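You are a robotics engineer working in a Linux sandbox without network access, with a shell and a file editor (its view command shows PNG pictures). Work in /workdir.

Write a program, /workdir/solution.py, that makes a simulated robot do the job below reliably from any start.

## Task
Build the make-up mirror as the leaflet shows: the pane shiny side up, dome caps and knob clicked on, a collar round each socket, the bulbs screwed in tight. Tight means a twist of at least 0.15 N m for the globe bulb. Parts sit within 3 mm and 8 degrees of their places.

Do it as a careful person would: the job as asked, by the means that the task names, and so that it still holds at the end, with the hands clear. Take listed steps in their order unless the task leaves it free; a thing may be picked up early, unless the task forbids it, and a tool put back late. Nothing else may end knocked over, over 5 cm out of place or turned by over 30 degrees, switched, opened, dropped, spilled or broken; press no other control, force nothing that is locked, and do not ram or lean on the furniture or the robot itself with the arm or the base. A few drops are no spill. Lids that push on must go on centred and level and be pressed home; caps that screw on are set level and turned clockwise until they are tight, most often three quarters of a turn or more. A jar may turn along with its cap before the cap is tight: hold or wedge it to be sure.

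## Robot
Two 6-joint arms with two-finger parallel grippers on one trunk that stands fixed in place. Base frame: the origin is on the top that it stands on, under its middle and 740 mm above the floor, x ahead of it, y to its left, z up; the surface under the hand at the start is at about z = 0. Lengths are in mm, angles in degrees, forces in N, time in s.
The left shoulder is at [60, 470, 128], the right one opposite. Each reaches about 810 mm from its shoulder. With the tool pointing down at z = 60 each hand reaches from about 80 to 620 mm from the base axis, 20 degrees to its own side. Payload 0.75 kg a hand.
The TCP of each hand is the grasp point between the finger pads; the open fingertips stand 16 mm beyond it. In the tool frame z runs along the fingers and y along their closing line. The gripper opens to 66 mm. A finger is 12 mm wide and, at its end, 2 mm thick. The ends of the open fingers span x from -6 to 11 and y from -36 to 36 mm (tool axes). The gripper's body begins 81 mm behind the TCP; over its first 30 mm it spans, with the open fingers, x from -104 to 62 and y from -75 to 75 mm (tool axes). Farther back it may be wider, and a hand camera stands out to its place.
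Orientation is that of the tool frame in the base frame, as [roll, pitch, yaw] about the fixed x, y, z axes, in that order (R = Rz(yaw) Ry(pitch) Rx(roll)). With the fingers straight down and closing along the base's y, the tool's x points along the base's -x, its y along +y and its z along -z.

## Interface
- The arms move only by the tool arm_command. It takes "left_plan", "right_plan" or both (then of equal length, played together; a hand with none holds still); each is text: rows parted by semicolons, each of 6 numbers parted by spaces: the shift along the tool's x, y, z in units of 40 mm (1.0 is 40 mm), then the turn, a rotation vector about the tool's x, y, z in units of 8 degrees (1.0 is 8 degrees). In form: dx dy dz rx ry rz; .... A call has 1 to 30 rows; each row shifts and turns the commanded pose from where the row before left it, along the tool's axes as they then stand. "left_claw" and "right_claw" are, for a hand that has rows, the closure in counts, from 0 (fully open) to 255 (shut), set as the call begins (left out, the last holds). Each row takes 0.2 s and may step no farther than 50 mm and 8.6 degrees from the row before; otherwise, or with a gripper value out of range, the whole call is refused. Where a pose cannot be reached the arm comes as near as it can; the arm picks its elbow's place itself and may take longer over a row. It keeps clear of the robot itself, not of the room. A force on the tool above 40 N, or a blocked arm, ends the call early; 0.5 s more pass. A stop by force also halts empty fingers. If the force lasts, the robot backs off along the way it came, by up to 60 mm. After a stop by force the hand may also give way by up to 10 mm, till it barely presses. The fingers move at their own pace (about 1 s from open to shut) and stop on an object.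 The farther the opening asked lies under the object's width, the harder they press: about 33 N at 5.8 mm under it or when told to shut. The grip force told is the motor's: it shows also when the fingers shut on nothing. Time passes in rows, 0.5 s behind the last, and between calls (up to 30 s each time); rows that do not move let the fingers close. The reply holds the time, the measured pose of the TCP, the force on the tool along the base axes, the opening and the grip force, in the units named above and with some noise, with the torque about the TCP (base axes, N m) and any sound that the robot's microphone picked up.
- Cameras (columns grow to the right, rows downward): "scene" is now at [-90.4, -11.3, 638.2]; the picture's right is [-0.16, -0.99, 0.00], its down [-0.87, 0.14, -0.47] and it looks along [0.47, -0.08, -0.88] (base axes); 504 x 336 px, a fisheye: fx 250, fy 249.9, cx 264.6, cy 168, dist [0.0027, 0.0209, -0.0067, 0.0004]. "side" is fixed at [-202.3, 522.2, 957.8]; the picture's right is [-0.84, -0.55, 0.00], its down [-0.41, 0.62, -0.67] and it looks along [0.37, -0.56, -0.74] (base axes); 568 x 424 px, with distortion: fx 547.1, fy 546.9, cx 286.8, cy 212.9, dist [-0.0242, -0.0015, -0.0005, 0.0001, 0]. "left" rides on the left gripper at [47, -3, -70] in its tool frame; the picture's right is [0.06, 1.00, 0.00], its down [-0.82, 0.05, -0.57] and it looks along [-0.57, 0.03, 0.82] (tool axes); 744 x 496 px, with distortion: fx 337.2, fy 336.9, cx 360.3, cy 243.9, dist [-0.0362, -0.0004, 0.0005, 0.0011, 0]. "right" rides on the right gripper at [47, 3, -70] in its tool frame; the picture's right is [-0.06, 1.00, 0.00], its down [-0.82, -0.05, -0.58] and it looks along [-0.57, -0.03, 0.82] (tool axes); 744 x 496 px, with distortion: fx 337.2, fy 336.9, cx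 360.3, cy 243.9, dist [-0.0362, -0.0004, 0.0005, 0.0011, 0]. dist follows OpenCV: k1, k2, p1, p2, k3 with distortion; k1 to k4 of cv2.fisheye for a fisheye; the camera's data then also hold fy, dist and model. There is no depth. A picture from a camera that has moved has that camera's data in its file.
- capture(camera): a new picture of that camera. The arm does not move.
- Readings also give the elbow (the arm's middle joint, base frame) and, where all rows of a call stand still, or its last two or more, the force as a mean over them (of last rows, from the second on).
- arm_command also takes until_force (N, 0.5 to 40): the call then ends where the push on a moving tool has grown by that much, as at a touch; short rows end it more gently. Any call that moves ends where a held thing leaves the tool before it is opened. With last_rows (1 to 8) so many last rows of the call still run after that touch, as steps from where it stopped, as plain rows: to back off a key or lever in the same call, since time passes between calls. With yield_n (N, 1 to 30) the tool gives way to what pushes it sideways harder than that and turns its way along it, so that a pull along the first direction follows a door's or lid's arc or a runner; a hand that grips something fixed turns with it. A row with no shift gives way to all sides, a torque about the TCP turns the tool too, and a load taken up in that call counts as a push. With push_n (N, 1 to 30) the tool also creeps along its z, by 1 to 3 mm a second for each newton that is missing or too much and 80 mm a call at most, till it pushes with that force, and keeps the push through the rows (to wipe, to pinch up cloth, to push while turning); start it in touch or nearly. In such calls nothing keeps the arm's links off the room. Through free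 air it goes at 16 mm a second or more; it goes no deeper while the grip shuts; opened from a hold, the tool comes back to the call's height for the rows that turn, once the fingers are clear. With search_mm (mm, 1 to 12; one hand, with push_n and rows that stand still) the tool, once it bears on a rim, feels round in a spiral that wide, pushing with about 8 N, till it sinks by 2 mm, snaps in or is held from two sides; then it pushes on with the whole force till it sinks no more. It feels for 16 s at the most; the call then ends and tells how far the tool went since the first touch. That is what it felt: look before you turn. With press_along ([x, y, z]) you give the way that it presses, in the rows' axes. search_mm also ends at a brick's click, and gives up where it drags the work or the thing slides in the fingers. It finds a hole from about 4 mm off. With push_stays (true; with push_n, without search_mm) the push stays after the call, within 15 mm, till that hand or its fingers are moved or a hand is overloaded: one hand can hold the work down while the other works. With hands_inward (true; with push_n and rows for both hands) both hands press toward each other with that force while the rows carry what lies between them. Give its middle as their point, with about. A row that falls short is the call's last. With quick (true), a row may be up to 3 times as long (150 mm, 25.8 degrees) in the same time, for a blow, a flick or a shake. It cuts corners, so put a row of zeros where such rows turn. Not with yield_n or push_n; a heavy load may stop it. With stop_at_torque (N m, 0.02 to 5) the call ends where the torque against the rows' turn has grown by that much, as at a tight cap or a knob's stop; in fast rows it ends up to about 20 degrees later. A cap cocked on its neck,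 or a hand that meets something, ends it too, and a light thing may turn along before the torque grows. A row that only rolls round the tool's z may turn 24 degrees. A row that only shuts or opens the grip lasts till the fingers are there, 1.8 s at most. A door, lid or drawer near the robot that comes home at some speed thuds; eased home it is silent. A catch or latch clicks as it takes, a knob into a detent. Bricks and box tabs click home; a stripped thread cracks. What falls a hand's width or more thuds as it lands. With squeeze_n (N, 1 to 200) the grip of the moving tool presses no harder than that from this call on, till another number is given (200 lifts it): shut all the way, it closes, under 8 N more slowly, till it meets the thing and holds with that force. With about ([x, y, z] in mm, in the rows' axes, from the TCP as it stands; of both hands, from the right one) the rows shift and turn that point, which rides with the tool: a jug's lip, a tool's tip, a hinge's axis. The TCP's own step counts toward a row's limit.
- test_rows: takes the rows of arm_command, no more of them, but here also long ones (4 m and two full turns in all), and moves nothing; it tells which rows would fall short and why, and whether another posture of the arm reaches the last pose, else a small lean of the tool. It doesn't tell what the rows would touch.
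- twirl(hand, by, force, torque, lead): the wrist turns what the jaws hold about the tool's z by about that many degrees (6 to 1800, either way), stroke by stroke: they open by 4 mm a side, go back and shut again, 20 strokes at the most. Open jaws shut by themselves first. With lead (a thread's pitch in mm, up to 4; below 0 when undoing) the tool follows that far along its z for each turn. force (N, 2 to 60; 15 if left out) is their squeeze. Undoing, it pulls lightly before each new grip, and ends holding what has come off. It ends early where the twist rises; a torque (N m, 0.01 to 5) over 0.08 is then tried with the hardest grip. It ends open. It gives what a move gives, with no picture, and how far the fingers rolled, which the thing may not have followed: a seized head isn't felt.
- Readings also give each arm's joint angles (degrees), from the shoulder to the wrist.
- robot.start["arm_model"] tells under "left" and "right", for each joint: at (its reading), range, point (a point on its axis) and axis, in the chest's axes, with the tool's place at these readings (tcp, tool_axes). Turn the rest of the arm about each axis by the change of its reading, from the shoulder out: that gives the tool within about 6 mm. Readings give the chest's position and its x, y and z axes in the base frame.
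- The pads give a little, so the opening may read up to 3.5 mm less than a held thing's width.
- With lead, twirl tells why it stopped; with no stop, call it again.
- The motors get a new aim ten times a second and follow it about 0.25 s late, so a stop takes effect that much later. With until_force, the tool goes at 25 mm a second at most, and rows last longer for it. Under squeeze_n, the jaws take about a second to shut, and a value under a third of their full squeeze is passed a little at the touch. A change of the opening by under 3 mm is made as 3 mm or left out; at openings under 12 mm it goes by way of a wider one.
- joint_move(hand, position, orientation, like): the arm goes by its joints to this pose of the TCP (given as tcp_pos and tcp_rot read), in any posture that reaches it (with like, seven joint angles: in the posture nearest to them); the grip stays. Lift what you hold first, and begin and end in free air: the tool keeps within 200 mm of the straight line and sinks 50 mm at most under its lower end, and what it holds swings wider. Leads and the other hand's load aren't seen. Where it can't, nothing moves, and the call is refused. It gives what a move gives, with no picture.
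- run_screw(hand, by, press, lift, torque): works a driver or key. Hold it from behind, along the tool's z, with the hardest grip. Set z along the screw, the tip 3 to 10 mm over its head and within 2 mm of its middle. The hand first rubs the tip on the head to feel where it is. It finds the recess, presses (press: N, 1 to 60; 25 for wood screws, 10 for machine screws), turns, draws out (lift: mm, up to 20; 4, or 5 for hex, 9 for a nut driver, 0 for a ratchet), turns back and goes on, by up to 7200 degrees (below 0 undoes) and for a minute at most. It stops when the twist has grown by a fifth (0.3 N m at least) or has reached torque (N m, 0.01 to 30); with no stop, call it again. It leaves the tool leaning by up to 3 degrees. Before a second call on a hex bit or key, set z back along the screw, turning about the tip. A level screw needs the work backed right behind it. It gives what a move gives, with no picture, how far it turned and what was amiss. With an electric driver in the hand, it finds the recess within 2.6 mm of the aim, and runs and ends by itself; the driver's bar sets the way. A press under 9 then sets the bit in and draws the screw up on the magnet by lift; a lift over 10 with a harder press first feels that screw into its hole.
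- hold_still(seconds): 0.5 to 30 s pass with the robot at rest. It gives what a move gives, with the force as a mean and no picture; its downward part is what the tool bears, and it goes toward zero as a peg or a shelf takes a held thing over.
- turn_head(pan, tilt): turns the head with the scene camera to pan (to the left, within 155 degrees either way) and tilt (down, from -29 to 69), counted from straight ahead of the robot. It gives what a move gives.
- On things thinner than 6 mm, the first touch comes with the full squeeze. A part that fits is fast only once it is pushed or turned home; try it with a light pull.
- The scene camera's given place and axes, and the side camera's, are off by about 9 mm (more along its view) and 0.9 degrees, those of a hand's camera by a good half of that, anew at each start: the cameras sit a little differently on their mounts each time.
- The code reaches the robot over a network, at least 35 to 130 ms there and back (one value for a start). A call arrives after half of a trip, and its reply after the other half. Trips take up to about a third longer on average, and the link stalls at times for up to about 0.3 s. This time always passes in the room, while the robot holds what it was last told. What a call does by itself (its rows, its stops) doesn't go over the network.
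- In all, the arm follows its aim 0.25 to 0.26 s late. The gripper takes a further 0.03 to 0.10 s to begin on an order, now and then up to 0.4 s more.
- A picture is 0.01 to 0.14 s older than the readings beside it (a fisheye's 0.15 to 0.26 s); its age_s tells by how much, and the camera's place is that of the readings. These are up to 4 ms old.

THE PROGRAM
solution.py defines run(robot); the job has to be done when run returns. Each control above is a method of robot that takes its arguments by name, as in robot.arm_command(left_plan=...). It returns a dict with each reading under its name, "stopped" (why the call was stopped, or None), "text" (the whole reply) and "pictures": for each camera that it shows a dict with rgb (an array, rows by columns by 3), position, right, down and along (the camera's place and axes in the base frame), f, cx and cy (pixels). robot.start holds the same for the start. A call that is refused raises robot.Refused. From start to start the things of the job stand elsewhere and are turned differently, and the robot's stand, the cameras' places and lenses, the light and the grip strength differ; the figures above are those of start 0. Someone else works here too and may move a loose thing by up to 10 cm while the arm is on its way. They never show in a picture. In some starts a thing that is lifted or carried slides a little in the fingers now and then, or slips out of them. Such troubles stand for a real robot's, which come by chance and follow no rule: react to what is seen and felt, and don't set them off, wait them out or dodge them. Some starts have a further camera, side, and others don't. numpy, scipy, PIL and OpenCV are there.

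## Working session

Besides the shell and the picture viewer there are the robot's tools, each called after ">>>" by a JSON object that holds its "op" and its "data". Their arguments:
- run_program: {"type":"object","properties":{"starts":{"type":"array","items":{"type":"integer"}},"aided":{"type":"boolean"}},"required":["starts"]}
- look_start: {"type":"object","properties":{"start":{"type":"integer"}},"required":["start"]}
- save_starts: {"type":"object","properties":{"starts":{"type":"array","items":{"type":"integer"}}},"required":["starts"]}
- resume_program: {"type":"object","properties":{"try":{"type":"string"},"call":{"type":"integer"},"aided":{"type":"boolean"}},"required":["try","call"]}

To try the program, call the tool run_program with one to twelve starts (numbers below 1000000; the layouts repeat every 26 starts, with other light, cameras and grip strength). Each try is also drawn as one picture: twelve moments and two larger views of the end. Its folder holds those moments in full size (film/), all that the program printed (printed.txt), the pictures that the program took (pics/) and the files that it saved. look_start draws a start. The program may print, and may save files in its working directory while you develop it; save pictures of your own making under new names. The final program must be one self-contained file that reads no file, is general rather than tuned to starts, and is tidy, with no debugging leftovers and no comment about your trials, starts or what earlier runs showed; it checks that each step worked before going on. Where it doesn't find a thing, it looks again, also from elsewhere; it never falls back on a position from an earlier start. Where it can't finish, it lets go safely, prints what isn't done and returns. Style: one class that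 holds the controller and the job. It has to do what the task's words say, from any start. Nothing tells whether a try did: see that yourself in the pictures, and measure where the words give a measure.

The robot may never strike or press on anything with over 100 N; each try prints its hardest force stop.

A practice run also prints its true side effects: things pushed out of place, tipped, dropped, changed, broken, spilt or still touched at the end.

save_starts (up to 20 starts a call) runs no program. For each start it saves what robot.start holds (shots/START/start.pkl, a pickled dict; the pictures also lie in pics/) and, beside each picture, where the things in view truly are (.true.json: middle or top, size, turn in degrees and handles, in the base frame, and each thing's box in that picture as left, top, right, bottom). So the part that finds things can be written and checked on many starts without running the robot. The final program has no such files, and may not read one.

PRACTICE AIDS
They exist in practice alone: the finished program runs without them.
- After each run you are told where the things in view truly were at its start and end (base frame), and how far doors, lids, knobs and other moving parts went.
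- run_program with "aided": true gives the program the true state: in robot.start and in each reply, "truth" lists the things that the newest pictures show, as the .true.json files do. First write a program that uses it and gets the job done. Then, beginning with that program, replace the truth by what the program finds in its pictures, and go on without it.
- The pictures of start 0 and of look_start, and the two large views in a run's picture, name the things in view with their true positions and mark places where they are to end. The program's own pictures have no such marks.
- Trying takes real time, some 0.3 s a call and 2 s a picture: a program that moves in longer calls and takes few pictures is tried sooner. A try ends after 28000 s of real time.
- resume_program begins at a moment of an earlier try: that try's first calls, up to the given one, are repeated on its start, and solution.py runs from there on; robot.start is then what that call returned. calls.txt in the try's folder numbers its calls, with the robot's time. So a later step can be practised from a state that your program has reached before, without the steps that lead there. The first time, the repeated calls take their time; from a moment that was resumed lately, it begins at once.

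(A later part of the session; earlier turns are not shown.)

```bash
cd /workdir; cat src/c_motion.py
```

```text
class MirrorBuilder:
    """The controller and the job. A step that goes wrong raises RuntimeError, and is then tried anew."""

    def __init__(self, robot):
        self.robot = robot
        self.casts = {}
        self.frame = self.leaflet = self.rack = self.pane = self.rest = None
        self.pane_fitted = False
        self.loose, self.fitted = [], []
        self.snapped = False
        self.frame_in_doubt = False
        self.shunned = []  # tool poses at which something went wrong; plans keep away from them
        self.left, self.right = self.arms = [self.new_arm("left", 1), self.new_arm("right", -1)]
        self.busy = self.left
        self.read(robot.start)
        for arm in self.arms:
            camera = camera_pose(robot.start["pictures"][arm.name])
            arm.mount = arm.read_mount = inv(arm.shoulder @ forward(arm.q)[0]) @ camera

    # ---- Arms ----

    @staticmethod
    def new_arm(name, side):
        """base, offset and mount are the true shoulder, joint zeros and camera, once calibrated."""
        shoulder = shift(60, 470 * side, 128)
        return Record(name=name, side=side, shoulder=shoulder, base=shoulder, offset=np.zeros(6), mount=None,
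                      read_mount=None, q=None, sense=np.zeros(6), width=OPEN_WIDTH, held=None, calibrated=False,
                      range=JOINT_RANGE if side > 0 else np.sort(JOINT_RANGE * MIRRORED, axis=0),
                      home=np.array([12 * side, -12, 82, 0, 105, 0.]))

    def read(self, reply):
        for arm in self.arms:
            roll, pitch, yaw = reply[arm.name + "_tcp_rot"]
            tool = pose(spin(2, yaw) @ spin(1, pitch) @ spin(0, roll), reply[arm.name + "_tcp_pos"])
            q = backward(inv(arm.shoulder) @ tool)
            if not np.isfinite(q).all():
                q = np.delete(reply[arm.name + "_joint angles"], 2) * (MIRRORED if arm.side > 0 else 1)
            arm.q, arm.width = q, reply[arm.name + "_gripper_width"]
        self.snapped |= "snap" in str(reply.get("heard"))
        return reply

    def other(self, arm):
        return self.right if arm is self.left else self.left

    @staticmethod
    def tool(arm, q=None):
        """Where the tool truly is, now or at the joint readings q."""
        return arm.base @ forward((arm.q if q is None else q) + arm.offset)[0]

    @staticmethod
    def joints(arm, tool):
        """The joint readings at which the tool truly has these poses; NaN where it cannot."""
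        true = backward(inv(arm.base) @ tool)
        q = true - arm.offset
        allowed = ((q > arm.range[0]) & (q < arm.range[1])).all(-1) & (true[..., 2] > STRAIGHTEST_ELBOW)
        return np.where(allowed[..., None], q, np.nan)

    def command(self, arm, rows, width=None, **options):
        self.busy = arm
        for first in range(0, len(rows), 30):
            options[arm.name + "_plan"] = "; ".join(" ".join("%.5f" % v for v in row) for row in rows[first:first + 30])
            if width is not None:
                options[arm.name + "_claw"] = int(round(255 * (1 - np.clip(width / OPEN_WIDTH, 0, 1))))
            reply = self.read(self.robot.arm_command(**options))
            if reply["stopped"]:
                break
        return reply

    def drive(self, arm, goals, width=None, pace=1.0):
        """Move through these joint angles, with the command leading the joints by their lag."""
        corners = np.vstack([arm.q, goals])
        path = np.vstack([np.linspace(a, b, int(abs(b - a).max()) + 2)[:-1] for a, b in zip(corners, corners[1:])]
                         + [corners[-1]])
        tools = forward(path)[0]
        steps = untwist(inv(tools[:-1]) @ tools[1:])
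        length = np.r_[0, np.cumsum(np.maximum(norm(steps[:, :3], axis=1) / 45, norm(steps[:, 3:], axis=1) / 8) + 1e-9)]
        count = int(length[-1] / pace + 1.9)
        share = np.cumsum(np.r_[0.5, np.ones(count - 2), 0.4] if count > 1 else [1])
        stops = np.stack([np.interp(share / share[-1] * length[-1], length, joint) for joint in path.T], 1)
        commands, last = [arm.q + joint_lag(arm.q, arm.sense)], arm.q
        for q in stops:
            moving = abs(q - last) > 0.04
            arm.sense, last = np.where(moving, np.sign(q - last), arm.sense), np.where(moving, q, last)
            commands.append(q + joint_lag(q, arm.sense))
        reply = self.command(arm, rows_between(forward(commands + commands[-1:] * 2)[0]), width)
        if reply["stopped"]:
            raise RuntimeError("the %s arm was stopped: %s" % (arm.name, reply["stopped"]))
        return reply

    def line(self, arm, start, end):
        """Joint angles along the straight way between two poses of the tool."""
        step = untwist(inv(start) @ end)
        count = int(max(norm(step[:3]) / 8, norm(step[3:]) / 3)) + 1
        return self.joints(arm, np.array([start @ twist(step * (i + 1) / count) for i in range(count)]))

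    def glide(self, arm, goal, width=None, pace=0.5):
        way = self.line(arm, self.tool(arm), goal)
        if np.isnan(way[-1]).any():
            raise RuntimeError("the %s arm cannot reach its goal" % arm.name)
        return self.drive(arm, way[~np.isnan(way).any(1)], width, pace)

    def settle(self, arm, goal, point, within, depth=None):
        """Glide to a pose, and correct until the tool's `point` is that near its place, across and in height."""
        for _ in range(6):
            self.glide(arm, goal)
            off = carry(self.tool(arm), point) - carry(goal, point)
            if norm(off[:2]) < within and abs(off[2]) < (depth or within):
                return
        if norm(off) > within + 3:
            raise RuntimeError("the %s arm stays %.0f mm off its goal" % (arm.name, norm(off)))

    def rise(self, arm, height, width=None):
        """Go straight up, as far as the arm can."""
        way = self.line(arm, self.tool(arm), lifted(self.tool(arm), height))
        way = way[~np.isnan(way).any(1)]
        self.drive(arm, way if len(way) else arm.q - (0, height / 9, 0, 0, 0, 0), width, 0.5)

    def set_fingers(self, arm, width, **options):
        return self.command(arm, np.zeros((1, 6)), width, **options)

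    def press(self, arm, force, rows, **options):
        """Creep straight down until the tool pushes with this force."""
        down = [float(v) for v in -self.tool(arm)[2, :3]]
        return self.command(arm, np.zeros((rows, 6)), push_n=force, press_along=down, **options)

    def load_pose(self, arm):
        return self.tool(arm) @ arm.held.grip

    # ---- Keeping clear ----

    def arm_blocks(self, arm):
        """The hand and the forearm as obstacles to the other arm."""
        tool, elbow, wrist = forward(arm.q + arm.offset)
        balls = [(carry(tool, (0, 0, -25)), 50), (carry(tool, (-20, 0, -105)), 90), (wrist, 55), ((wrist + elbow) / 2, 70)]
        return [block(pose(at=at), (0, 0), at[2] + radius, radius, at[2] - radius)
                for point, radius in balls for at in [carry(arm.base, point)]]

    def base_blocks(self):
        return [post(arm.base[:2, 3], radius, top) for arm in self.arms for radius, top in ((108, 22), (80, 170))]

    def mast_blocks(self):
        foot = (self.left.base[:2, 3] + self.right.base[:2, 3]) / 2 - (60, 0)
        return [post(foot, 55, 45), post(foot, 38, 700, lean=-0.08)]

    def rack_blocks(self):
        return [] if self.rack is None else [block(self.rack, RACK_HALF, RACK_TOP)]

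    def furniture(self):
        blocks = self.base_blocks() + self.mast_blocks() + self.rack_blocks() + [block(shift(850, 0, 0), (60, 2000), 2000)]
        if self.leaflet is not None:
            blocks.append(block(self.leaflet @ shift(36, 0, 0), (40, LEAFLET_HALF_WIDTH), LEAFLET_TOP, 6, lean=LEAFLET_LEAN))
        if self.rest is not None:
            blocks.append(block(self.rest, (45, 45), REST_TOP))
        return blocks

    def pane_blocks(self):
        if self.pane is None:
            return []
        heights = carry(self.pane, np.c_[HOLES * 1.3, np.zeros(4)])[:, 2]
        return [block(self.pane, PANE_HALF, heights.max() + PANE_THICKNESS, bottom=heights.min())]

    def frame_blocks(self):
        if self.frame is None:
            return []
        blocks = [block(self.frame, FRAME_HALF, BOARD_TOP)]
        for axis, side in itertools.product((0, 1), (-1, 1)):
            across = np.eye(2)[axis]
            middle = pose(at=np.r_[side * across * (FRAME_HALF - 6), 0])
            blocks.append(block(self.frame @ middle, np.where(across, 6, FRAME_HALF), BORDER_TOP))
        for places, radius, top in (SOCKETS, 11, SOCKET_TOP), (STUDS, 8, STANDOFF_TOP), (STUDS, 3.5, PIN_TOP), ([SHAFT], 3, SHAFT_TOP):
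            blocks += [post(self.on_frame(place), radius, top) for place in places]
        return blocks

    def on_frame(self, place, height=0):
        return carry(self.frame, np.r_[place, height])

    def seat_pose(self, part):
        return self.frame @ shift(*part.kind.seats[part.seat], part.height)

    def ground(self, point):
        """The heights at which a part could rest at this point."""
        def over(M, half):
            return M is not None and (abs(carry(inv(M), point)[:2]) < half).all()

        if self.pane_fitted and over(self.pane, PANE_HALF):
            return [STANDOFF_TOP + PANE_THICKNESS]
        if over(self.frame, FRAME_HALF):
            on_socket = norm(carry(inv(self.frame), point)[:2] - SOCKETS, axis=1).min() < 14
            return [BOARD_TOP] + [SOCKET_TOP] * int(on_socket)
        return [RACK_TOP if over(self.rack, RACK_HALF) else 0]

    def obstacles(self, skip=None):
        blocks = self.furniture() + self.frame_blocks() + ([] if skip == "pane" else self.pane_blocks())
        for part in self.loose:
            blocks += [] if part is skip else part_blocks(part.kind, part.pose)
        for part in self.fitted:
            blocks += [] if part is skip else part_blocks(part.kind, self.seat_pose(part))
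        return blocks

    @staticmethod
    def load_balls(held):
        """Balls that cover a held thing, in the tool's axes."""
        if held is None:
            return np.zeros((0, 4))
        if held.kind is BULB:
            balls = np.array([(0, 0, 0, 22.5), (0, 0, -32, 14), (0, 0, -51, 7)])
        elif held.kind is None:
            balls = np.array([(x, y, 2.5, 6) for x in np.linspace(-82, 82, 7) for y in np.linspace(-87, 87, 7)])
        else:
            balls = np.array([(0, 0, held.kind.height / 2, held.kind.radius + 1)])
        return np.c_[carry(held.grip, balls[:, :3]), balls[:, 3]]

    def gaps(self, arm, q, blocks, width, load=None):
        """For each set of joint angles, the room around each ball of the gripper, its load and the forearm."""
        q = np.atleast_2d(q)
        tool, elbow, wrist = forward(q + arm.offset)
        balls = np.vstack([gripper_balls(width), self.load_balls(load)])
        forearm = np.stack([elbow + share * (wrist - elbow) for share in (0, 0.3, 0.55, 0.8)], 1)
        points = carry(arm.base, np.concatenate([carry(tool, balls[:, :3]), forearm], 1))
        room = np.concatenate([distance_to(blocks, points[i:i + 64]) for i in range(0, len(points), 64)])
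        read = carry(arm.shoulder @ forward(q)[0], gripper_balls(width)[:, :3])
        room[:, :read.shape[1]] = np.minimum(room[:, :read.shape[1]], distance_to(KEEP_OUT, read))
        return np.minimum(room, points[..., 2]) - np.r_[balls[:, 3], [36] * 4]

    def crowding(self, arm, q, blocks, width, margin=1):
        """A cost for coming near things: infinite where the arm cannot go or would come within the margin."""
        cost, reached = np.full(len(q), np.inf), ~np.isnan(q).any(1)
        if reached.any():
            gaps = self.gaps(arm, q[reached], blocks, width)
            radius = np.r_[gripper_balls(width)[:, 3], [36] * 4]
            least, ample = np.where(radius > 13, 2.5, 0) + margin - 1, np.minimum(1.5 * radius, 22)
            near = (np.maximum(1 - gaps / ample, 0) ** 2).sum(1)
            cost[reached] = np.where((gaps > least).all(1), near, np.inf)
        return cost

    @staticmethod
    def effort(start, q):
        """Roughly the seconds that a move takes."""
        return np.nan_to_num(norm((q - start) * (1.6, 1.6, 1.3, 1, 1, 1), axis=-1) / 40, nan=np.inf)

    def travel(self, arm, goal, width=None, pace=1.0):
        """Go to joint angles in free air, arching over whatever is in the way."""
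        if np.isnan(goal).any():
            raise RuntimeError("the %s arm cannot reach its goal" % arm.name)
        blocks, start = self.obstacles() + self.arm_blocks(self.other(arm)), arm.q
        spread = max(arm.width, width or 0)
        raises = [np.array(step, float) for step in [(0, 0, 0, 0, 0, 0), (0, -8, 0, 0, 0, 0), (0, -18, 0, 0, 0, 0),
                                                     (0, -14, -14, 0, 0, 0), (0, -35, 15, 0, 0, 0)]]
        routes = [[start + a, goal + b] for a in raises for b in raises]
        routes += [[start + a, np.r_[start[0], arm.home[1:5], start[5]], np.r_[goal[0], arm.home[1:5], goal[5]], goal + b]
                   for a in raises[:3] for b in raises[:3]]
        routes = [np.vstack([start, np.clip(route, *arm.range), goal]) for route in routes]
        ends = self.gaps(arm, [start, goal], blocks, spread, arm.held).min(1)
        best = (-np.inf, None)
        for route in sorted(routes, key=lambda route: self.effort(route[:-1], route[1:]).sum()):
            path = np.vstack([np.linspace(a, b, int(abs(b - a).max() / 2) + 2) for a, b in zip(route, route[1:])])
            away = self.effort(start, path), self.effort(goal, path)
            wanted = np.minimum(22, np.minimum(ends[0] - 1 + 15 * away[0], ends[1] - 1 + 15 * away[1]))
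            spare = (self.gaps(arm, path, blocks, spread, arm.held).min(1) - wanted).min()
            if spare > best[0]:
                best = (spare, route)
            if spare >= 0:
                break
        if best[0] < -12:
            raise RuntimeError("the %s arm finds no free way" % arm.name)
        self.drive(arm, best[1][1:], width, pace)
        if norm((self.tool(arm) - self.tool(arm, goal))[:3, 3]) > 25:
            raise RuntimeError("the %s arm fell short of its goal" % arm.name)

    def park(self, arm):
        if abs(arm.q - arm.home)[:5].max() > 5:
            self.travel(arm, np.r_[arm.home[:5], arm.q[5]])
```

```bash
cd /workdir; cat src/d_seeing.py
```

```text
    # ---- Looking ----

    def capture(self, camera):
        picture = self.robot.capture(camera=camera)["pictures"][camera]
        if camera not in self.casts:
            self.casts[camera] = colour_cast(picture)
        return make_view(picture, self.casts[camera], camera_pose(picture))

    def look(self, arm, margin=2):
        """A view from a hand's camera at its true pose, with the fingers marked as hiding what lies behind."""
        view = self.capture(arm.name)
        view.q = backward(inv(arm.shoulder) @ view.pose @ inv(arm.read_mount))
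        view.tool = self.tool(arm, view.q)
        view.pose = view.tool @ arm.mount
        for piece in finger_pieces(arm.width):
            paint(view, view.hidden, carry(view.tool, piece), margin)
        return view

    @staticmethod
    def hiding(view, bodies, margin=2):
        """The same view, with these bodies hiding what lies behind them too."""
        masked = Record(**vars(view))
        masked.hidden = view.hidden.copy()
        for points in bodies:
            paint(view, masked.hidden, points, margin)
        return masked

    def view_options(self, arm, point, distances, downward):
        """Free joint angles at which the camera sees a point, clear of the fingers, about this steeply."""
        aim = spin(0, 20) @ (0, 0, 1)
        options = [tool_poses(point, carry(arm.mount, aim * distance), np.arange(0, 360, 15), 75 - np.array(downward))[0]
                   for distance in distances]
        q = self.joints(arm, np.concatenate(options))
        q = q[~np.isnan(q).any(1)]
        blocks = self.obstacles() + self.arm_blocks(self.other(arm))
        return q[self.gaps(arm, q, blocks, OPEN_WIDTH, arm.held).min(1) > 30] if len(q) else q

    def look_at(self, arm, point, distance, downward=(90, 80, 70, 60, 50, 40), turn=None):
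        """Look at a point as steeply as the arm can, with the wrist about as it is or turned to `turn`."""
        near = arm.q if turn is None else np.r_[arm.q[:5], turn]
        for angle in downward:
            q = self.view_options(arm, point, [distance], [angle])
            if len(q):
                self.travel(arm, q[self.effort(near, q).argmin()], OPEN_WIDTH if arm.held is None else None)
                return self.look(arm)
        raise RuntimeError("the %s camera cannot be brought to look at %s" % (arm.name, np.round(point)))

    def find_frame(self, view):
        """Search a scene view for the frame; the standoffs, or its last pose, tell which way round it lies."""
        found, score = search_from_above(view, view.masks["pink"], BOARD_TOP, BOARD_HALF, range(-90, 90, 3))
        if score < 0.35:
            return None
        ways = [found, found @ pose(spin(2, 180))]
        if self.frame is not None:
            return max(ways, key=lambda M: M[:3, 0] @ self.frame[:3, 0])
        ways = [fit(view, lambda v, M: frame_traces(v, M, False), M, (10, 10, 0, 0, 0, 3), (4, 3, 2)).pose for M in ways]
        dots = np.vstack([ring(4, np.r_[stud, 42], 6) for stud in STUDS])
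        return min(ways, key=lambda M: sample(view.masks["pink"], project(view, dots, M)[None]).mean())

    def find_large_things(self):
        """Find the frame, the leaflet, the rack and the pane with the scene camera."""
        for pan, tilt in (0, 58), (-25, 55), (25, 55), (0, 45), (0, 68):
            self.read(self.robot.turn_head(pan=pan, tilt=tilt))
            view = self.capture("scene")
            frame = self.find_frame(view)
            if frame is not None:
                break
        else:
            raise RuntimeError("the frame is not to be seen")
        self.frame = frame
        view = self.hiding(view, map(block_points, self.frame_blocks()[:1] + self.base_blocks()), 1)
        other = 1 - 2 * view.masks["green"]
        self.leaflet = fit(view, leaflet_traces, self.find_leaflet(view, other), (15, 15, 0, 0, 0, 4), (6, 4, 3, 2, 2)).pose
        view = self.hiding(view, [carry(self.leaflet, leaflet_face([-1, 1], [0, LEAFLET_TOP]))], 1)
        rack, score = search_from_above(view, view.masks["wood"] - view.masks["green"], RACK_TOP, RACK_HALF, range(-90, 90, 5))
        self.rack = fit(view, rack_traces, rack, (15, 15, 0, 0, 0, 4), (6, 4, 3, 2, 2)).pose if score > 0.7 else None
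        view = self.hiding(view, map(block_points, self.rack_blocks()), 1)
        pane, score = search_from_above(view, other, REST_TOP + PANE_THICKNESS, PANE_HALF, range(-90, 90, 4))
        self.pane = self.rest = lifted(pane, REST_TOP) if score > 0.8 else None

    @staticmethod
    def find_leaflet(view, other):
        """The pose of the leaflet's foot: a leaning sheet with the table beside it and in front of it."""
        other = cv2.GaussianBlur(other * (view.hidden == 0), (0, 0), 1)
        heights, foot = [15, 40, 65, 90], np.linspace(-0.9, 0.9, 8)
        inside = np.vstack([leaflet_face([-0.95, 0.95], heights), leaflet_face(foot, [15])])
        outside = np.vstack([leaflet_face([-1.05, 1.05], heights), leaflet_face(foot, [-4])])
        x, y, yaw = (a.ravel() for a in np.meshgrid(np.arange(400, 680, 7), np.arange(-400, 400, 7), np.arange(-8, 9, 4)))
        poses = pose(spin(2, yaw), np.c_[x, y, 0 * x])
        score = (sample(other, project(view, inside, poses)) - sample(other, project(view, outside, poses))).mean(1)
        return poses[score.argmax()]

    def fit_frame(self, view, start, spread, reaches, bodies=()):
        """Fit the frame to a hand camera's view, leaving out what the pane, the bulbs and these bodies hide."""
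        bodies = list(bodies) + [block_points(obstacle) for obstacle in self.pane_blocks()]
        bodies += [body for part in self.fitted if part.kind is BULB for body in self.bodies(view, BULB, self.seat_pose(part))]
        return fit(self.hiding(view, bodies), lambda v, M: frame_traces(v, M, not self.pane_fitted), start, spread, reaches)

    def sight_frame(self, view, spread):
        """Fit the frame to a view in which it may lie far from where it is expected."""
        rough = search_from_above(view, view.masks["pink"] - view.masks["green"], BOARD_TOP, BOARD_HALF,
                                  bearing(self.frame[:3, 0]) + np.arange(-21, 22, 3))[0]
        tries = [self.fit_frame(view, start, spread, (24, 16, 10, 6, 4, 2, 2)) for start in (rough, self.frame)]
        return max(tries, key=lambda seen: seen.count)

    def measure_frame(self, view, bodies=()):
        """The frame's pose as this view has it, if it shows enough of it. The pose that is kept follows."""
        seen = self.fit_frame(view, self.frame, (3, 3, 0.7, 0.15, 0.15, 0.6), (12, 7, 4, 2, 2), bodies)
        if seen.count > 14 and seen.share > 0.5:
            self.place_frame(seen.pose)
            return seen.pose
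        if seen.visible > 45:
            self.frame_in_doubt = True
            raise RuntimeError("the frame is not where it was")
        return self.frame

    def find_frame_again(self, arm):
        self.park(self.other(arm))
        seen = self.sight_frame(self.look_at(arm, self.on_frame((0, 0), BOARD_TOP), 380), (30, 30, 2, 0.3, 0.3, 6))
        if seen.count < 80 or seen.share < 0.55:
            raise RuntimeError("the frame is not to be seen")
        self.place_frame(seen.pose)
        self.frame_in_doubt = False

    def place_frame(self, M):
        self.frame = flat(M)
        if self.pane_fitted:
            self.pane = self.frame @ shift(*PANE_SEAT, STANDOFF_TOP)

    @staticmethod
    def bodies(view, kind, M):
        return [carry(M, piece) for piece in part_pieces(view, M, kind)]

    # ---- Calibration ----

    def calibrate(self, arm):
        """Fit the arm's shoulder, joint zeros and camera mount to pictures of the frame and of its own fingertips."""
        middle = self.on_frame((0, 0), BOARD_TOP)
        options = self.view_options(arm, middle, (290, 350, 410), range(50, 100, 8))
        options = options[self.tool(arm, options)[:, 2, 3] > 170]
        chosen = [options[self.effort(arm.q, options).argmin()]]
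        while len(chosen) < 12:
            apart = norm((options[:, None] - np.array(chosen)) * (3, 2.5, 2, 1, 1.2, 0.5), axis=2)
            chosen.append(options[apart.min(1).argmax()])
        first = sorted(chosen[:6], key=lambda q: q[5] * np.sign(np.mean(np.array(chosen[:6])[:, 5]) - arm.q[5]))
        shots, brightest = [], 0
        for q in first + chosen[6:]:
            try:
                self.travel(arm, q, OPEN_WIDTH)
            except RuntimeError as trouble:
                print(trouble)
            view = self.look(arm, margin=30)
            brightest = np.maximum(brightest, view.image.mean(2))
            seen = self.sight_frame(view, (30, 30, 30, 6, 6, 6))
            if seen.count > 150 and seen.share > 0.75:
                shots.append((view.q, self.frame @ inv(seen.pose) @ view.pose))
                corners = finger_corners(brightest) if len(shots) >= 6 else None
                if self.adjust(arm, shots, view, corners) and corners is not None:
                    arm.calibrated = True
                    return
        raise RuntimeError("the %s arm could not be calibrated" % arm.name)

    def adjust(self, arm, shots, view, corners):
        """Set the arm's model from (joint readings, true camera pose) pairs; true if it explains them."""
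        q, cameras = (np.array(column) for column in zip(*shots))
        spread = np.array([12, 12, 3, 1, 1, 1.5] + [3] * 5 + [3, 3, 5, 0.5, 0.5, 0.5])

        def misfit(x):
            x = x * spread
            arm.base, arm.offset, arm.mount = arm.shoulder @ twist(x[:6]), np.r_[0, x[6:11]], arm.read_mount @ twist(x[11:])
            off = untwist(inv(self.tool(arm, q)) @ cameras @ inv(arm.mount)) * (2.5, 2.5, 2.5, 14, 14, 14)
            tips = [] if corners is None else 2 * (pixels(view, carry(inv(arm.mount), FINGER_CORNERS)) - corners)
            return np.r_[off.ravel(), np.ravel(tips)]

        x = solve(misfit, solve(misfit, np.zeros(len(spread)), 3), 4, scale=3)
        off = abs(misfit(x))
        explained = off[:6 * len(q)].reshape(-1, 6).max(1) < 4
        return explained.sum() >= max(6, len(q) - 2) and off[6 * len(q):].max(initial=0) < 6 and abs(x[:2]).max() < 4

    # ---- Finding the loose parts ----

    def observe(self, view, anywhere=False):
        """Bring what is known of the loose things up to date with a hand camera's view.

        Parts are looked for on the table and in the rack; with `anywhere`, missing ones also on the frame and the pane.
        """
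        self.rack, self.leaflet = self.follow(view, rack_traces, self.rack), self.follow(view, leaflet_traces, self.leaflet)
        known = [carry(self.leaflet, leaflet_face([-1, 1], [0, 80, 160, LEAFLET_TOP]))]
        known += [body for part in self.fitted for body in self.bodies(view, part.kind, self.seat_pose(part))]
        known += map(block_points, self.base_blocks() + self.mast_blocks())
        everywhere = self.hiding(view, known)
        off_pane = self.hiding(everywhere, map(block_points, self.pane_blocks()))
        found = self.spot_bulbs(off_pane)
        bulbs = [body for bulb in found for body in self.bodies(view, BULB, bulb.pose)]
        table = self.hiding(off_pane, bulbs + [block_points(large) for large in self.frame_blocks() + self.rack_blocks()])
        found += self.spot_small_parts(table, (CAP, KNOB, COLLAR))
        for part in list(self.loose):
            middle = project(view, ring(part.kind.radius * 0.75, self.middle(part), 12))
            exposed = in_view(off_pane if part.kind is BULB else table, middle).all() and self.range_of(view, part.pose) < 450
            if exposed and sample(view.masks[part.kind.colour], middle[None]).mean() < 0.1:
                self.forget(part)
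        for new in found:
            self.remember(view, new)
        if anywhere:
            border = self.hiding(everywhere, bulbs + [block_points(edge) for edge in self.frame_blocks()[1:5]], 0)
            for kind in self.missing():
                found = self.spot_bulbs(everywhere, True) if kind is BULB else self.spot_small_parts(border, [kind])
                for new in sorted(found, key=lambda seen: -seen.whole):
                    if any(kind is lacking for lacking in self.missing()):
                        self.remember(view, new)

    def remember(self, view, new):
        """Keep the sighting of a part, unless a much better one of that place is known."""
        new.doubt = self.range_of(view, new.pose) / new.whole ** 2
        same = [part for part in self.loose if norm(self.middle(part) - self.middle(new)) < new.kind.radius + 12]
        if all(new.doubt < max(part.doubt, 400) for part in same):
            self.loose = [part for part in self.loose if all(part is not old for old in same)] + [new]

    def forget(self, part):
        self.loose = [other for other in self.loose if other is not part]

    @staticmethod
    def follow(view, traces_of, M):
        """A better pose of the rack or the leaflet, if the view shows it well."""
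        if M is None or carry(inv(view.pose), M[:3, 3])[2] < 80:
            return M
        seen = fit(view, traces_of, M, (5, 5, 0, 0, 0, 1), (14, 9, 5, 3, 2))
        return seen.pose if seen.count > 35 and seen.share > 0.8 else M

    @staticmethod
    def middle(part):
        return carry(part.pose, (0, 0, 0 if part.kind is BULB else part.kind.height / 2))

    @staticmethod
    def range_of(view, M):
        return norm(M[:3, 3] - view.pose[:3, 3])

    def resting_points(self, view, pixel, height):
        """The points that a pixel may show, if they are this high over the table or over something on it."""
        ray, points = sight(view, pixel), []
        for level in (0, RACK_TOP, BOARD_TOP, SOCKET_TOP, STANDOFF_TOP + PANE_THICKNESS) if ray[2] < -0.45 else []:
            point = view.pose[:3, 3] + ray * (level + height - view.pose[2, 3]) / ray[2]
            if -90 < point[0] < 780 and abs(point[1]) < 820 and level in self.ground(point):
                points.append(point)
        return points

    def spot_small_parts(self, view, kinds):
        found = []
        for kind in kinds:
            mask = ((view.masks[kind.colour] > 0.5) & (view.hidden == 0)).astype(np.uint8)
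            mask = cv2.morphologyEx(mask, cv2.MORPH_OPEN, np.ones((3, 3), np.uint8))
            for outline in cv2.findContours(mask, cv2.RETR_EXTERNAL, cv2.CHAIN_APPROX_SIMPLE)[0]:
                blob, tries = cv2.moments(cv2.convexHull(outline)), []
                if blob["m00"] < 50:
                    continue
                for point in self.resting_points(view, (blob["m10"] / blob["m00"], blob["m01"] / blob["m00"]), kind.height / 2):
                    M = pose(at=point - (0, 0, kind.height / 2))
                    area = cv2.contourArea(cv2.convexHull(project(view, part_pieces(view, M, kind)[0], M).astype(np.float32)))
                    if 0.45 < blob["m00"] / area < (1.5 if point[2] < STANDOFF_TOP else 2.2):
                        tries.append(self.fit_resting(view, kind, point))
                seen = best_fit(tries)
                if seen.share > 0.7 and seen.whole > 0.5:
                    found.append(seen)
        return found

    def fit_part(self, view, kind, start, spread, pivot=None):
        reach = np.clip(1400 / self.range_of(view, start), 3, 12)
        seen = fit(view, lambda v, M: part_traces(v, M, kind), start, spread, (reach, reach * 0.6, 3, 2), pivot)
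        seen.kind = kind
        return seen

    def fit_resting(self, view, kind, middle):
        """Fit a small part whose middle would be here if it stood upright; it may have fallen on its side or top."""
        centring = shift(0, 0, -kind.height / 2)
        upright = self.fit_part(view, kind, pose(at=middle) @ centring, (6, 6, 1, 0, 0, 0))
        if upright.share > (0.72 if kind is COLLAR else 0.88):
            return upright
        signed = (2 * view.masks[kind.colour] - 1) * (view.hidden == 0)
        raised = middle + (0, 0, kind.radius - kind.height / 2)
        ways = [pose(spin(2, yaw) @ spin(1, 90), raised) @ centring for yaw in range(0, 360, 15)]
        tries = []
        for start in sorted(ways, key=lambda M: -overlap(view, M, kind, signed))[:3]:
            tries.append(self.fit_part(view, kind, start, (6, 6, 1, 0, 0, 10), pose(at=raised)))
        if kind is CAP:
            tries.append(self.fit_part(view, kind, pose(spin(1, 180), middle) @ centring, (6, 6, 1, 0, 0, 0)))
        tipped = best_fit(tries)
        return tipped if tipped.share > max(upright.share + 0.15, 0.8) else upright

    def spot_bulbs(self, view, anywhere=False):
        white = ((view.masks["white"] > 0.5) & (view.hidden == 0)).astype(np.uint8)
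        depth = cv2.distanceTransform(np.pad(white, 1), cv2.DIST_L2, 5)[1:-1, 1:-1]
        peaks = (depth > 7) & (depth >= cv2.dilate(depth, np.ones((15, 15), np.uint8)))
        found = []
        for row, column in sorted(zip(*np.nonzero(peaks)), key=lambda peak: -depth[peak])[:40]:
            points = self.resting_points(view, (column, row), BULB.radius)
            points += [point for point in self.resting_points(view, (column, row), 45) if point[2] > 45]
            globes = []
            for point in points:
                size = BULB.radius * view.focal[0] / carry(inv(view.pose), point)[2]
                new = all(norm(point - bulb.pose[:3, 3]) > 35 for bulb in found)
                if new and 0.7 < depth[row, column] / size < 1.25 and (anywhere or max(self.ground(point)) < BOARD_TOP):
                    globes.append(fit(view, body_traces, pose(at=point), (10, 10, 10, 0, 0, 0), (size / 3 + 2, size / 6 + 2, 3, 2)))
            globe = best_fit(globes)
            if globe.share > 0.5 and globe.whole > 0.4:
                seen = self.fit_bulb(view, globe.pose[:3, 3])
                if seen.share > 0.6 and seen.whole > 0.45 and all(norm((seen.pose - bulb.pose)[:3, 3]) > 35 for bulb in found):
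                    found.append(seen)
        return found

    def fit_bulb(self, view, middle):
        """Fit a bulb about a globe: it lies, leans on something, or stands in the rack or a socket."""
        bulb = np.maximum(2 * view.masks["white"] - 1, -view.masks["green"] - view.masks["pink"] - 0.2) * (view.hidden == 0)
        ray, ground, tries = unit(middle - view.pose[:3, 3]), self.ground(middle), []
        rests = [(level + BULB.radius, lean) for level in {0, ground[0]} for lean in (LYING_LEAN, 100)]
        rests += [(RACK_TOP + 42, 0)] * (RACK_TOP in ground) + [(BULB.seated + THREAD_LENGTH, 0)] * (SOCKET_TOP in ground)
        for height, lean in rests:
            point = middle + ray * (height - middle[2]) / ray[2]
            if norm(point - middle) < 0.1 * norm(middle - view.pose[:3, 3]) + 5:
                ways = [pose(spin(2, yaw) @ spin(1, lean), point) for yaw in range(0, 360 if lean else 1, 15)]
                start = max(ways, key=lambda M: overlap(view, M, BULB, bulb))
                ways = [pose(spin(2, yaw) @ start[:3, :3], point) for yaw in (0, -5, 5)]
                start = max(ways, key=lambda M: overlap(view, M, BULB, bulb))
                tries.append(self.fit_part(view, BULB, start, (4, 4, 2, 12, 4, 0), start))
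                tries[-1].count *= 0.9 if lean > 90 else 1
        return best_fit(tries)

    def missing(self):
        """The kinds of which fewer are known than the mirror needs."""
        known = self.loose + self.fitted + [arm.held for arm in self.arms if arm.held]
        return [kind for kind in KINDS if sum(part.kind is kind for part in known) < len(kind.seats)]

    def survey(self, arm, anywhere=False, turn=None):
        """Look over this arm's half of the table, until all parts are known."""
        for x, y in (620, 330), (450, 450), (270, 520), (230, 250), (60, 200), (150, -40), (520, 60), (80, 640):
            if self.missing():
                self.glance(arm, np.array([x, y * arm.side, 0]), 400 if turn is None else 330, anywhere, turn)

    def glance(self, arm, point, distance, anywhere=False, turn=None):
        try:
            self.observe(self.look_at(arm, point, distance, turn=turn), anywhere)
        except RuntimeError as trouble:
            print(trouble)
```

```bash
cd /workdir; cat src/e_parts.py
```

```text
    # ---- Choosing grasps ----

    @staticmethod
    def opening(kind):
        return min(2 * kind.radius + 20, OPEN_WIDTH)

    def best(self, arm, tools, blocks, width, back=(0, 0, 0), up=0, near=None):
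        """Costs of tool poses that are reached from a pose `back` along the tool and `up`."""
        q, before = self.joints(arm, tools), self.joints(arm, lifted(tools @ shift(*back), up))
        q[np.isnan(before).any(1) | (abs(q - before).max(1) > 50)] = np.nan
        cost = self.crowding(arm, q, blocks, width)
        before[~np.isfinite(cost)] = np.nan
        cost += self.crowding(arm, before, blocks, width) / 2
        strain = np.maximum(8 - np.minimum(q - arm.range[0], arm.range[1] - q), 0) * (1, 1, 1, 1, 2, 1)
        strain = strain.sum(1) / 4 + np.maximum(45 - q[:, 2], 0) / 10 + abs(q[:, 3]) / 60
        strain = strain + self.unrest * self.dice.random(len(q))
        return np.nan_to_num(cost + strain, nan=np.inf, posinf=np.inf) + self.effort(arm.q if near is None else near, q) / 4

    def grasp_poses(self, part):
        """Tool poses that hold a part between the fingertips, and the tilt of each."""
        kind, upright = part.kind, part.pose[2, 2]
        headings = bearing(part.pose[:3, 2]) + np.arange(0, 360, 10)
        if kind is BULB:
            return tool_poses(part.pose[:3, 3], (3.8, 0, 7), headings, np.arange(-45, 55, 9))
        if abs(upright) < 0.85:
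            return tool_poses(carry(part.pose, (0, 0, 9.5)), (3.8, 0, 11.7), headings[::18], np.arange(-48, 50, 8))
        foot = carry(part.pose, (0, 0, kind.height * (upright < 0)))
        tools, tilts = tool_poses(foot, (3.8, 0, 11.7), headings, np.arange(-48, 50, 8))
        tools[:, 2, 3] += 4 * np.cos(np.radians(tilts)) + 5 * abs(np.sin(np.radians(tilts))) + (4.5 if kind is KNOB else 3)
        return tools, tilts

    def grasps(self, arm, part, to_fit):
        """The best grasp at each tilt, as records of cost, tool pose and the part's pose in the tool."""
        tools, tilts = self.grasp_poses(part)
        blocks, extra = self.obstacles(skip=part), abs(tilts) / (12 if part.kind is COLLAR else 25)
        if part.kind is BULB:
            blocks += part_blocks(BULB, part.pose)[1:]
            base = -(inv(tools) @ part.pose)[:, :3, 2]
            slant = np.degrees(np.arctan2(base[:, 0], base[:, 2]))
            fits = (slant > 26) & (slant < 60) & (abs(base[:, 1]) < 0.35)
            extra = np.where(abs(base[:, 1]) < 0.35, extra, np.inf)
            if to_fit or lean_of(part.pose) < 30:
                extra = np.where(fits, abs(slant - 38) / 8 + 8 * abs(base[:, 1]), np.inf)
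        cost = np.full(len(tools), np.inf)
        tried = np.isfinite(extra)
        if tried.any():
            cost[tried] = extra[tried] + self.best(arm, tools[tried], blocks, self.opening(part.kind), (0, 0, -HOVER))
            cost[np.isnan(self.joints(arm, lifted(tools, 25))).any(1)] = np.inf
        picks = [np.where(tilts == tilt, cost, np.inf).argmin() for tilt in set(tilts[np.isfinite(cost)])]
        return sorted((Record(arm=arm, part=part, cost=cost[i], tool=tools[i], grip=inv(tools[i]) @ part.pose) for i in picks),
                      key=lambda grasp: grasp.cost)

    def open_seats(self, kind):
        return [seat for seat in range(len(kind.seats))
                if not any(part.kind is kind and part.seat == seat for part in self.fitted)]

    def insertion(self, arm, kind, grip, near=None):
        """The best open seat and the tool pose with the part in it; None if the arm reaches none with this grip."""
        if grip[2, 2] > -0.45:
            return None
        blocks, places = self.obstacles(), []
        for seat in self.open_seats(kind):
            tools = placements(grip, self.on_frame(kind.seats[seat], kind.seated + THREAD_LENGTH * (kind is BULB)), 0)
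            cost = self.best(arm, tools, blocks, 2 * kind.radius + 10, up=kind.entry - kind.seated + 20, near=near)
            places.append(Record(cost=cost.min(), tool=tools[cost.argmin()], seat=seat))
        return cheapest(places)

    def direct_plan(self, arm, part, limit=np.inf):
        """The best grasp from which the same arm can fit the part; None if there is none under the limit."""
        best = None
        for grasp in self.grasps(arm, part, True)[:8]:
            if grasp.cost < limit:
                place = self.insertion(arm, part.kind, grasp.grip, self.joints(arm, grasp.tool))
                if place and grasp.cost + place.cost < limit:
                    limit = grasp.cost + place.cost
                    best = Record(cost=limit, grasp=grasp, lay=None)
        return best

    def resting_places(self, part, lean):
        """Free places on the table from which an arm could fit the part, were it laid there leaning so."""
        kind, blocks = part.kind, self.obstacles(skip=part)
        height = kind.radius if lean else 0
        spots = np.array([(x, y, 8) for x in range(90, 600, 20) for y in range(-420, 421, 20)], float)
        room = distance_to(blocks, spots) - kind.radius
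        places = []
        for arm in self.arms:
            seats = np.array([self.on_frame(kind.seats[seat]) for seat in self.open_seats(kind)])
            if norm((seats - arm.base[:3, 3])[:, :2], axis=1).min() > 700:
                continue
            reach = np.array([norm(spots[:, :2] - each.base[:2, 3], axis=1) for each in self.arms])
            awkward = np.maximum(reach - 480, 0).sum(0) / 80 + np.maximum(300 - reach, 0).sum(0) / 40 + 30 / np.maximum(room, 1)
            awkward[room < 16] = np.inf
            for _ in range(7):
                if np.isfinite(awkward.min()):
                    spot = spots[awkward.argmin()]
                    awkward[norm(spots - spot, axis=1) < 55] = np.inf
                    outward = bearing(spot - arm.base[:3, 3])
                    for turn in (180, 135, 225, 90, 270) if lean else (0,):
                        M = pose(spin(2, outward + turn) @ spin(1, lean), (spot[0], spot[1], height))
                        if kind is not BULB or distance_to(blocks, carry(M, [(0, 0, -32), (0, 0, -55)])).min() > 24:
                            places.append(Record(arm=arm, kind=kind, pose=M))
        return places

    def laying(self, arm, part, grip, places, near=None):
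        """The best tool pose in which to lay a held part down at one of these places, with what fitting costs from there."""
        blocks, lays = self.obstacles(skip=part), []
        for place in places:
            lean = lean_of(place.pose)
            tools = placements(grip, place.pose[:3, 3], lean)
            if lean:
                turn = bearing(place.pose[:3, 2]) - bearing(tools[0, :3, :3] @ grip[:3, 2])
                tools = placements(grip, place.pose[:3, 3], lean, [turn])
            cost = self.best(arm, tools, blocks, 2 * part.kind.radius + 10, up=40, near=near)
            lays.append(Record(cost=cost.min(), tool=tools[cost.argmin()], place=place))
        lays = sorted((lay for lay in lays if np.isfinite(lay.cost)), key=lambda lay: lay.cost)
        known, self.loose = self.loose, [other for other in self.loose if other is not part]
        for lay in lays:
            if not hasattr(lay.place, "onward"):
                plan = self.direct_plan(lay.place.arm, lay.place)
                lay.place.onward = plan.cost if plan else np.inf
            lay.cost += lay.place.onward
        self.loose = known
        return cheapest(lays)

    def relay_places(self, part):
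        """Bulbs are laid down lying and other parts upright, or on their side if they are upside down."""
        return self.resting_places(part, LYING_LEAN if part.kind is BULB else 90 * (part.pose[2, 2] < -0.5))

    def relay_plan(self, parts):
        """The best way to move a part to where an arm can take it and fit it."""
        plans, places = [], {}
        for part in parts:
            for arm in self.arms:
                for grasp in self.grasps(arm, part, False)[:12 if abs(part.pose[2, 2]) < 0.85 or part.pose[2, 2] < 0 else 6]:
                    if grasp.cost + RELAY_COST < min((plan.cost for plan in plans), default=np.inf):
                        key = part.pose[2, 2] < -0.5
                        places[key] = places.get(key) or self.relay_places(part)
                        lay = self.laying(arm, part, grasp.grip, places[key], self.joints(arm, grasp.tool))
                        if lay:
                            plans.append(Record(cost=grasp.cost + lay.cost + RELAY_COST, grasp=grasp, lay=lay))
        return cheapest(plans)

    def plan(self, kind):
        """Which part of a kind to take next and how, and where to lay it down if it has to change hands or grips."""
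        parts, best = [part for part in self.loose if part.kind is kind], None
        for part, arm in itertools.product(parts, self.arms):
            best = self.direct_plan(arm, part, best.cost if best else np.inf) or best
        if best is None or best.cost > RELAY_COST + 6:
            best = cheapest([plan for plan in (best, self.relay_plan(parts)) if plan])
        if best is None:
            raise RuntimeError("no way is found to take a %s and fit it" % kind.name)
        return best

    # ---- Handling the small parts ----

    def forget(self, part):
        self.loose = [other for other in self.loose if other is not part]

    def track(self, view, kind, starts, spread, pivot=None):
        """The best fit of a part from several starts, trying no more once one fits well."""
        best = Record(count=-1)
        for start in starts:
            seen = self.fit_part(view, kind, start, spread, pivot)
            best = seen if seen.count > best.count else best
            if best.share > 0.8:
                break
        return best

    def find_again(self, view, part):
        """The record of a loose part, renewed from a close view."""
        kind, part.doubt = part.kind, np.inf
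        self.observe(view)
        for new in self.loose:
            if new.kind is kind and new.doubt < 500 and norm((new.pose - part.pose)[:3, 3]) < 25:
                return new
        if any(other is part for other in self.loose):
            seen = self.fit_bulb(view, part.pose[:3, 3]) if kind is BULB else self.fit_part(view, kind, part.pose, (4, 4, 2, 5, 5, 0))
            if seen.share > 0.6 and seen.whole > 0.4:
                part.pose, part.doubt = seen.pose, 500
                return part
        self.forget(part)
        raise RuntimeError("the %s is no longer where it was" % kind.name)

    def pick(self, grasp):
        """Look at the part from close by, take it and lift it; false if it lies otherwise than the plan had it."""
        arm, tool, kind = grasp.arm, grasp.tool, grasp.part.kind
        width, planned = self.opening(kind), grasp.part.pose
        self.park(self.other(arm))
        self.travel(arm, self.joints(arm, tool @ shift(0, 0, -HOVER)), width)
        part = self.find_again(self.look(arm), grasp.part)
        tool = pose(at=(part.pose - planned)[:3, 3]) @ tool
        free = np.isfinite(self.crowding(arm, self.joints(arm, tool[None]), self.obstacles(skip=part), width)[0])
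        if not free or part.pose[:3, 2] @ planned[:3, 2] < np.cos(np.radians(9)):
            return False
        point = carry(inv(tool), part.pose[:3, 3])
        self.settle(arm, tool @ shift(0, 0, -20), point, 2.5, 4)
        self.settle(arm, tool, point, 1.3)
        grip = inv(self.tool(arm)) @ part.pose
        self.set_fingers(arm, 0, squeeze_n=FULL_SQUEEZE)
        self.forget(part)
        if not self.holds(arm, kind):
            closed_to = arm.width
            self.set_fingers(arm, width)
            raise RuntimeError("the fingers closed to %.0f mm, not on the %s" % (closed_to, kind.name))
        grip[1, 3] -= carry(grip, (0, 0, 0 if kind is BULB else 8))[1]
        arm.held = Record(kind=kind, grip=grip)
        self.rise(arm, 55)
        return True

    @staticmethod
    def holds(arm, kind):
        return abs(arm.width - (2 * kind.radius if kind else PANE_THICKNESS) + 1.5) < (4.5 if kind else 2.5)

    def measure_grip(self, arm, view):
        """Find how the held part lies in the fingers now; gives the pieces of its body."""
        kind = arm.held.kind
        if not self.holds(arm, kind):
            raise RuntimeError("the %s has slipped out" % kind.name)
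        start = view.tool @ arm.held.grip
        pivot = pose(view.tool[:3, :3], carry(start, (0, 0, 0 if kind is BULB else 8)))
        slides = [(0, 0, 0), (0, 0, 4), (4, 0, 0), (-4, 0, 0), (0, 12, 0), (0, -12, 0), (0, 0, -4), (0, 25, 0), (0, -25, 0)]
        starts = [pivot @ pose(spin(1, turn), (x, 0, z)) @ inv(pivot) @ start for x, turn, z in slides]
        seen = self.track(view, kind, starts, (3, 0.7, 3, 6, 10, 6) if kind is BULB else (2, 0.5, 2, 1, 4, 0), pivot)
        if seen.share < 0.5:
            raise RuntimeError("the %s is not seen well in the fingers" % kind.name)
        arm.held.grip = inv(view.tool) @ seen.pose
        return self.bodies(view, kind, seen.pose)

    @staticmethod
    def bodies(view, kind, M):
        return [carry(M, piece) for piece in part_pieces(view, M, kind)]

    def measure_frame(self, view, bodies=()):
        """The frame's pose as this view has it. The pose that is kept follows it over the table."""
        bodies = list(bodies) + [block_points(obstacle) for obstacle in self.pane_blocks()]
        bodies += [body for part in self.fitted if part.kind is BULB for body in self.bodies(view, BULB, self.seat_pose(part))]
        view, bare = self.hiding(view, bodies), not self.pane_fitted
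        seen = fit(view, lambda v, M: frame_traces(v, M, bare), self.frame, (3, 3, 0.7, 0.15, 0.15, 0.6), (12, 7, 4, 2, 2))
        if seen.count < 20 or seen.share < 0.5:
            raise RuntimeError("the frame is not where it was")
        self.place_frame(seen.pose)
        return seen.pose

    def place_frame(self, M):
        self.frame = flat(M)
        if self.pane_fitted:
            self.pane = self.frame @ shift(*PANE_SEAT, STANDOFF_TOP)

    def aim(self, arm, place):
        """Measure both the frame and the grip over a seat, and give the tool pose with the part at the seat's entry."""
        kind, view = arm.held.kind, self.look(arm)
        frame = self.measure_frame(view, self.measure_grip(arm, view))
        R = turn_onto(place.tool[:3, :3] @ arm.held.grip[:3, 2], frame[:3, 2]) @ place.tool[:3, :3]
        return pose(R, carry(frame, np.r_[kind.seats[place.seat], kind.entry]) - R @ arm.held.grip[:3, 3])

    def let_go(self, arm):
        """Open the fingers, rise, and look back."""
        self.set_fingers(arm, 2 * arm.held.kind.radius + 12)
        arm.held = None
        self.rise(arm, HOVER)
        return self.look(arm)

    def insert(self, arm, place):
        """Bring the held part into its seat; caps and the knob are pressed until they click."""
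        kind = arm.held.kind
        hover = lifted(place.tool, kind.entry + 20 - (place.tool @ arm.held.grip)[2, 3])
        self.travel(arm, self.joints(arm, hover))
        entry = self.aim(arm, place)
        if norm(untwist(inv(lifted(entry, 20)) @ self.tool(arm)) * (1, 1, 1, 2, 2, 2)) > 8:
            self.glide(arm, lifted(entry, 15))
            entry = self.aim(arm, place)
        point, self.snapped = arm.held.grip[:3, 3], False
        self.settle(arm, lifted(entry, 1.8), point, 0.5, 1)
        self.glide(arm, lifted(entry, -2), pace=0.05)
        self.press(arm, 3, 10 if kind is COLLAR else 5)
        if self.load_pose(arm)[2, 3] > carry(entry, point)[2] - 2.5:
            self.press(arm, 4, 5, search_mm=4)
        if self.load_pose(arm)[2, 3] > carry(entry, point)[2] - 2.5 and not self.snapped:
            raise RuntimeError("the %s does not enter its seat" % kind.name)
        if kind is CAP or kind is KNOB:
            for force in 18, 28:
                if not self.snapped:
                    self.press(arm, force, 10)
            self.press(arm, 1, 8)
        self.inspect(self.let_go(arm), kind, place.seat)

    def inspect(self, view, kind, seat):
        """Record a part as fitted if it is seen, or was heard, to be in its seat."""
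        part = Record(kind=kind, seat=seat, height=kind.seated)
        frame = self.measure_frame(view, self.bodies(view, kind, self.seat_pose(part)))
        seated = frame @ shift(*kind.seats[seat], kind.seated)
        leeway = THREAD_LENGTH * (kind is BULB)
        seen = self.track(view, kind, [lifted(seated, leeway + up) for up in (0, 5, 11)], (1, 1, 3, 4, 4, 0))
        off = (seen.pose - seated)[:3, 3]
        in_seat = seen.share > 0.5 and norm(off[:2]) < 2.5 + leeway / 2 and off[2] < leeway + 2.5 and lean_of(seen.pose) < 7
        if self.snapped if kind is CAP or kind is KNOB else in_seat:
            part.height += leeway
            self.fitted.append(part)
            return
        if seen.share > 0.6:
            self.loose.append(Record(kind=kind, pose=seen.pose, doubt=500))
        raise RuntimeError("the %s is not home in its seat" % kind.name)

    def lay_down(self, arm, lay):
        """Set the held part down on the table, once the place is seen to be free."""
        kind, target = arm.held.kind, lay.place.pose
        self.travel(arm, self.joints(arm, lifted(lay.tool, 40)))
        view = self.look(arm)
        self.observe(self.hiding(view, self.measure_grip(arm, view), 6))
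        if distance_to(self.obstacles(), target[None, :3, 3])[0] < kind.radius + 6:
            raise RuntimeError("the place for the %s is taken" % kind.name)
        point = arm.held.grip[:3, 3]
        R = turn_onto(lay.tool[:3, :3] @ arm.held.grip[:3, 2], target[:3, 2]) @ lay.tool[:3, :3]
        tool = pose(R, target[:3, 3] - R @ point)
        self.settle(arm, lifted(tool, 4), point, 3, 1.5)
        self.press(arm, 1.5, 4)
        part = Record(kind=kind, pose=pose(target[:3, :3], np.r_[self.load_pose(arm)[:2, 3], target[2, 3]]), doubt=500)
        self.loose.append(part)
        self.find_again(self.let_go(arm), part)
```

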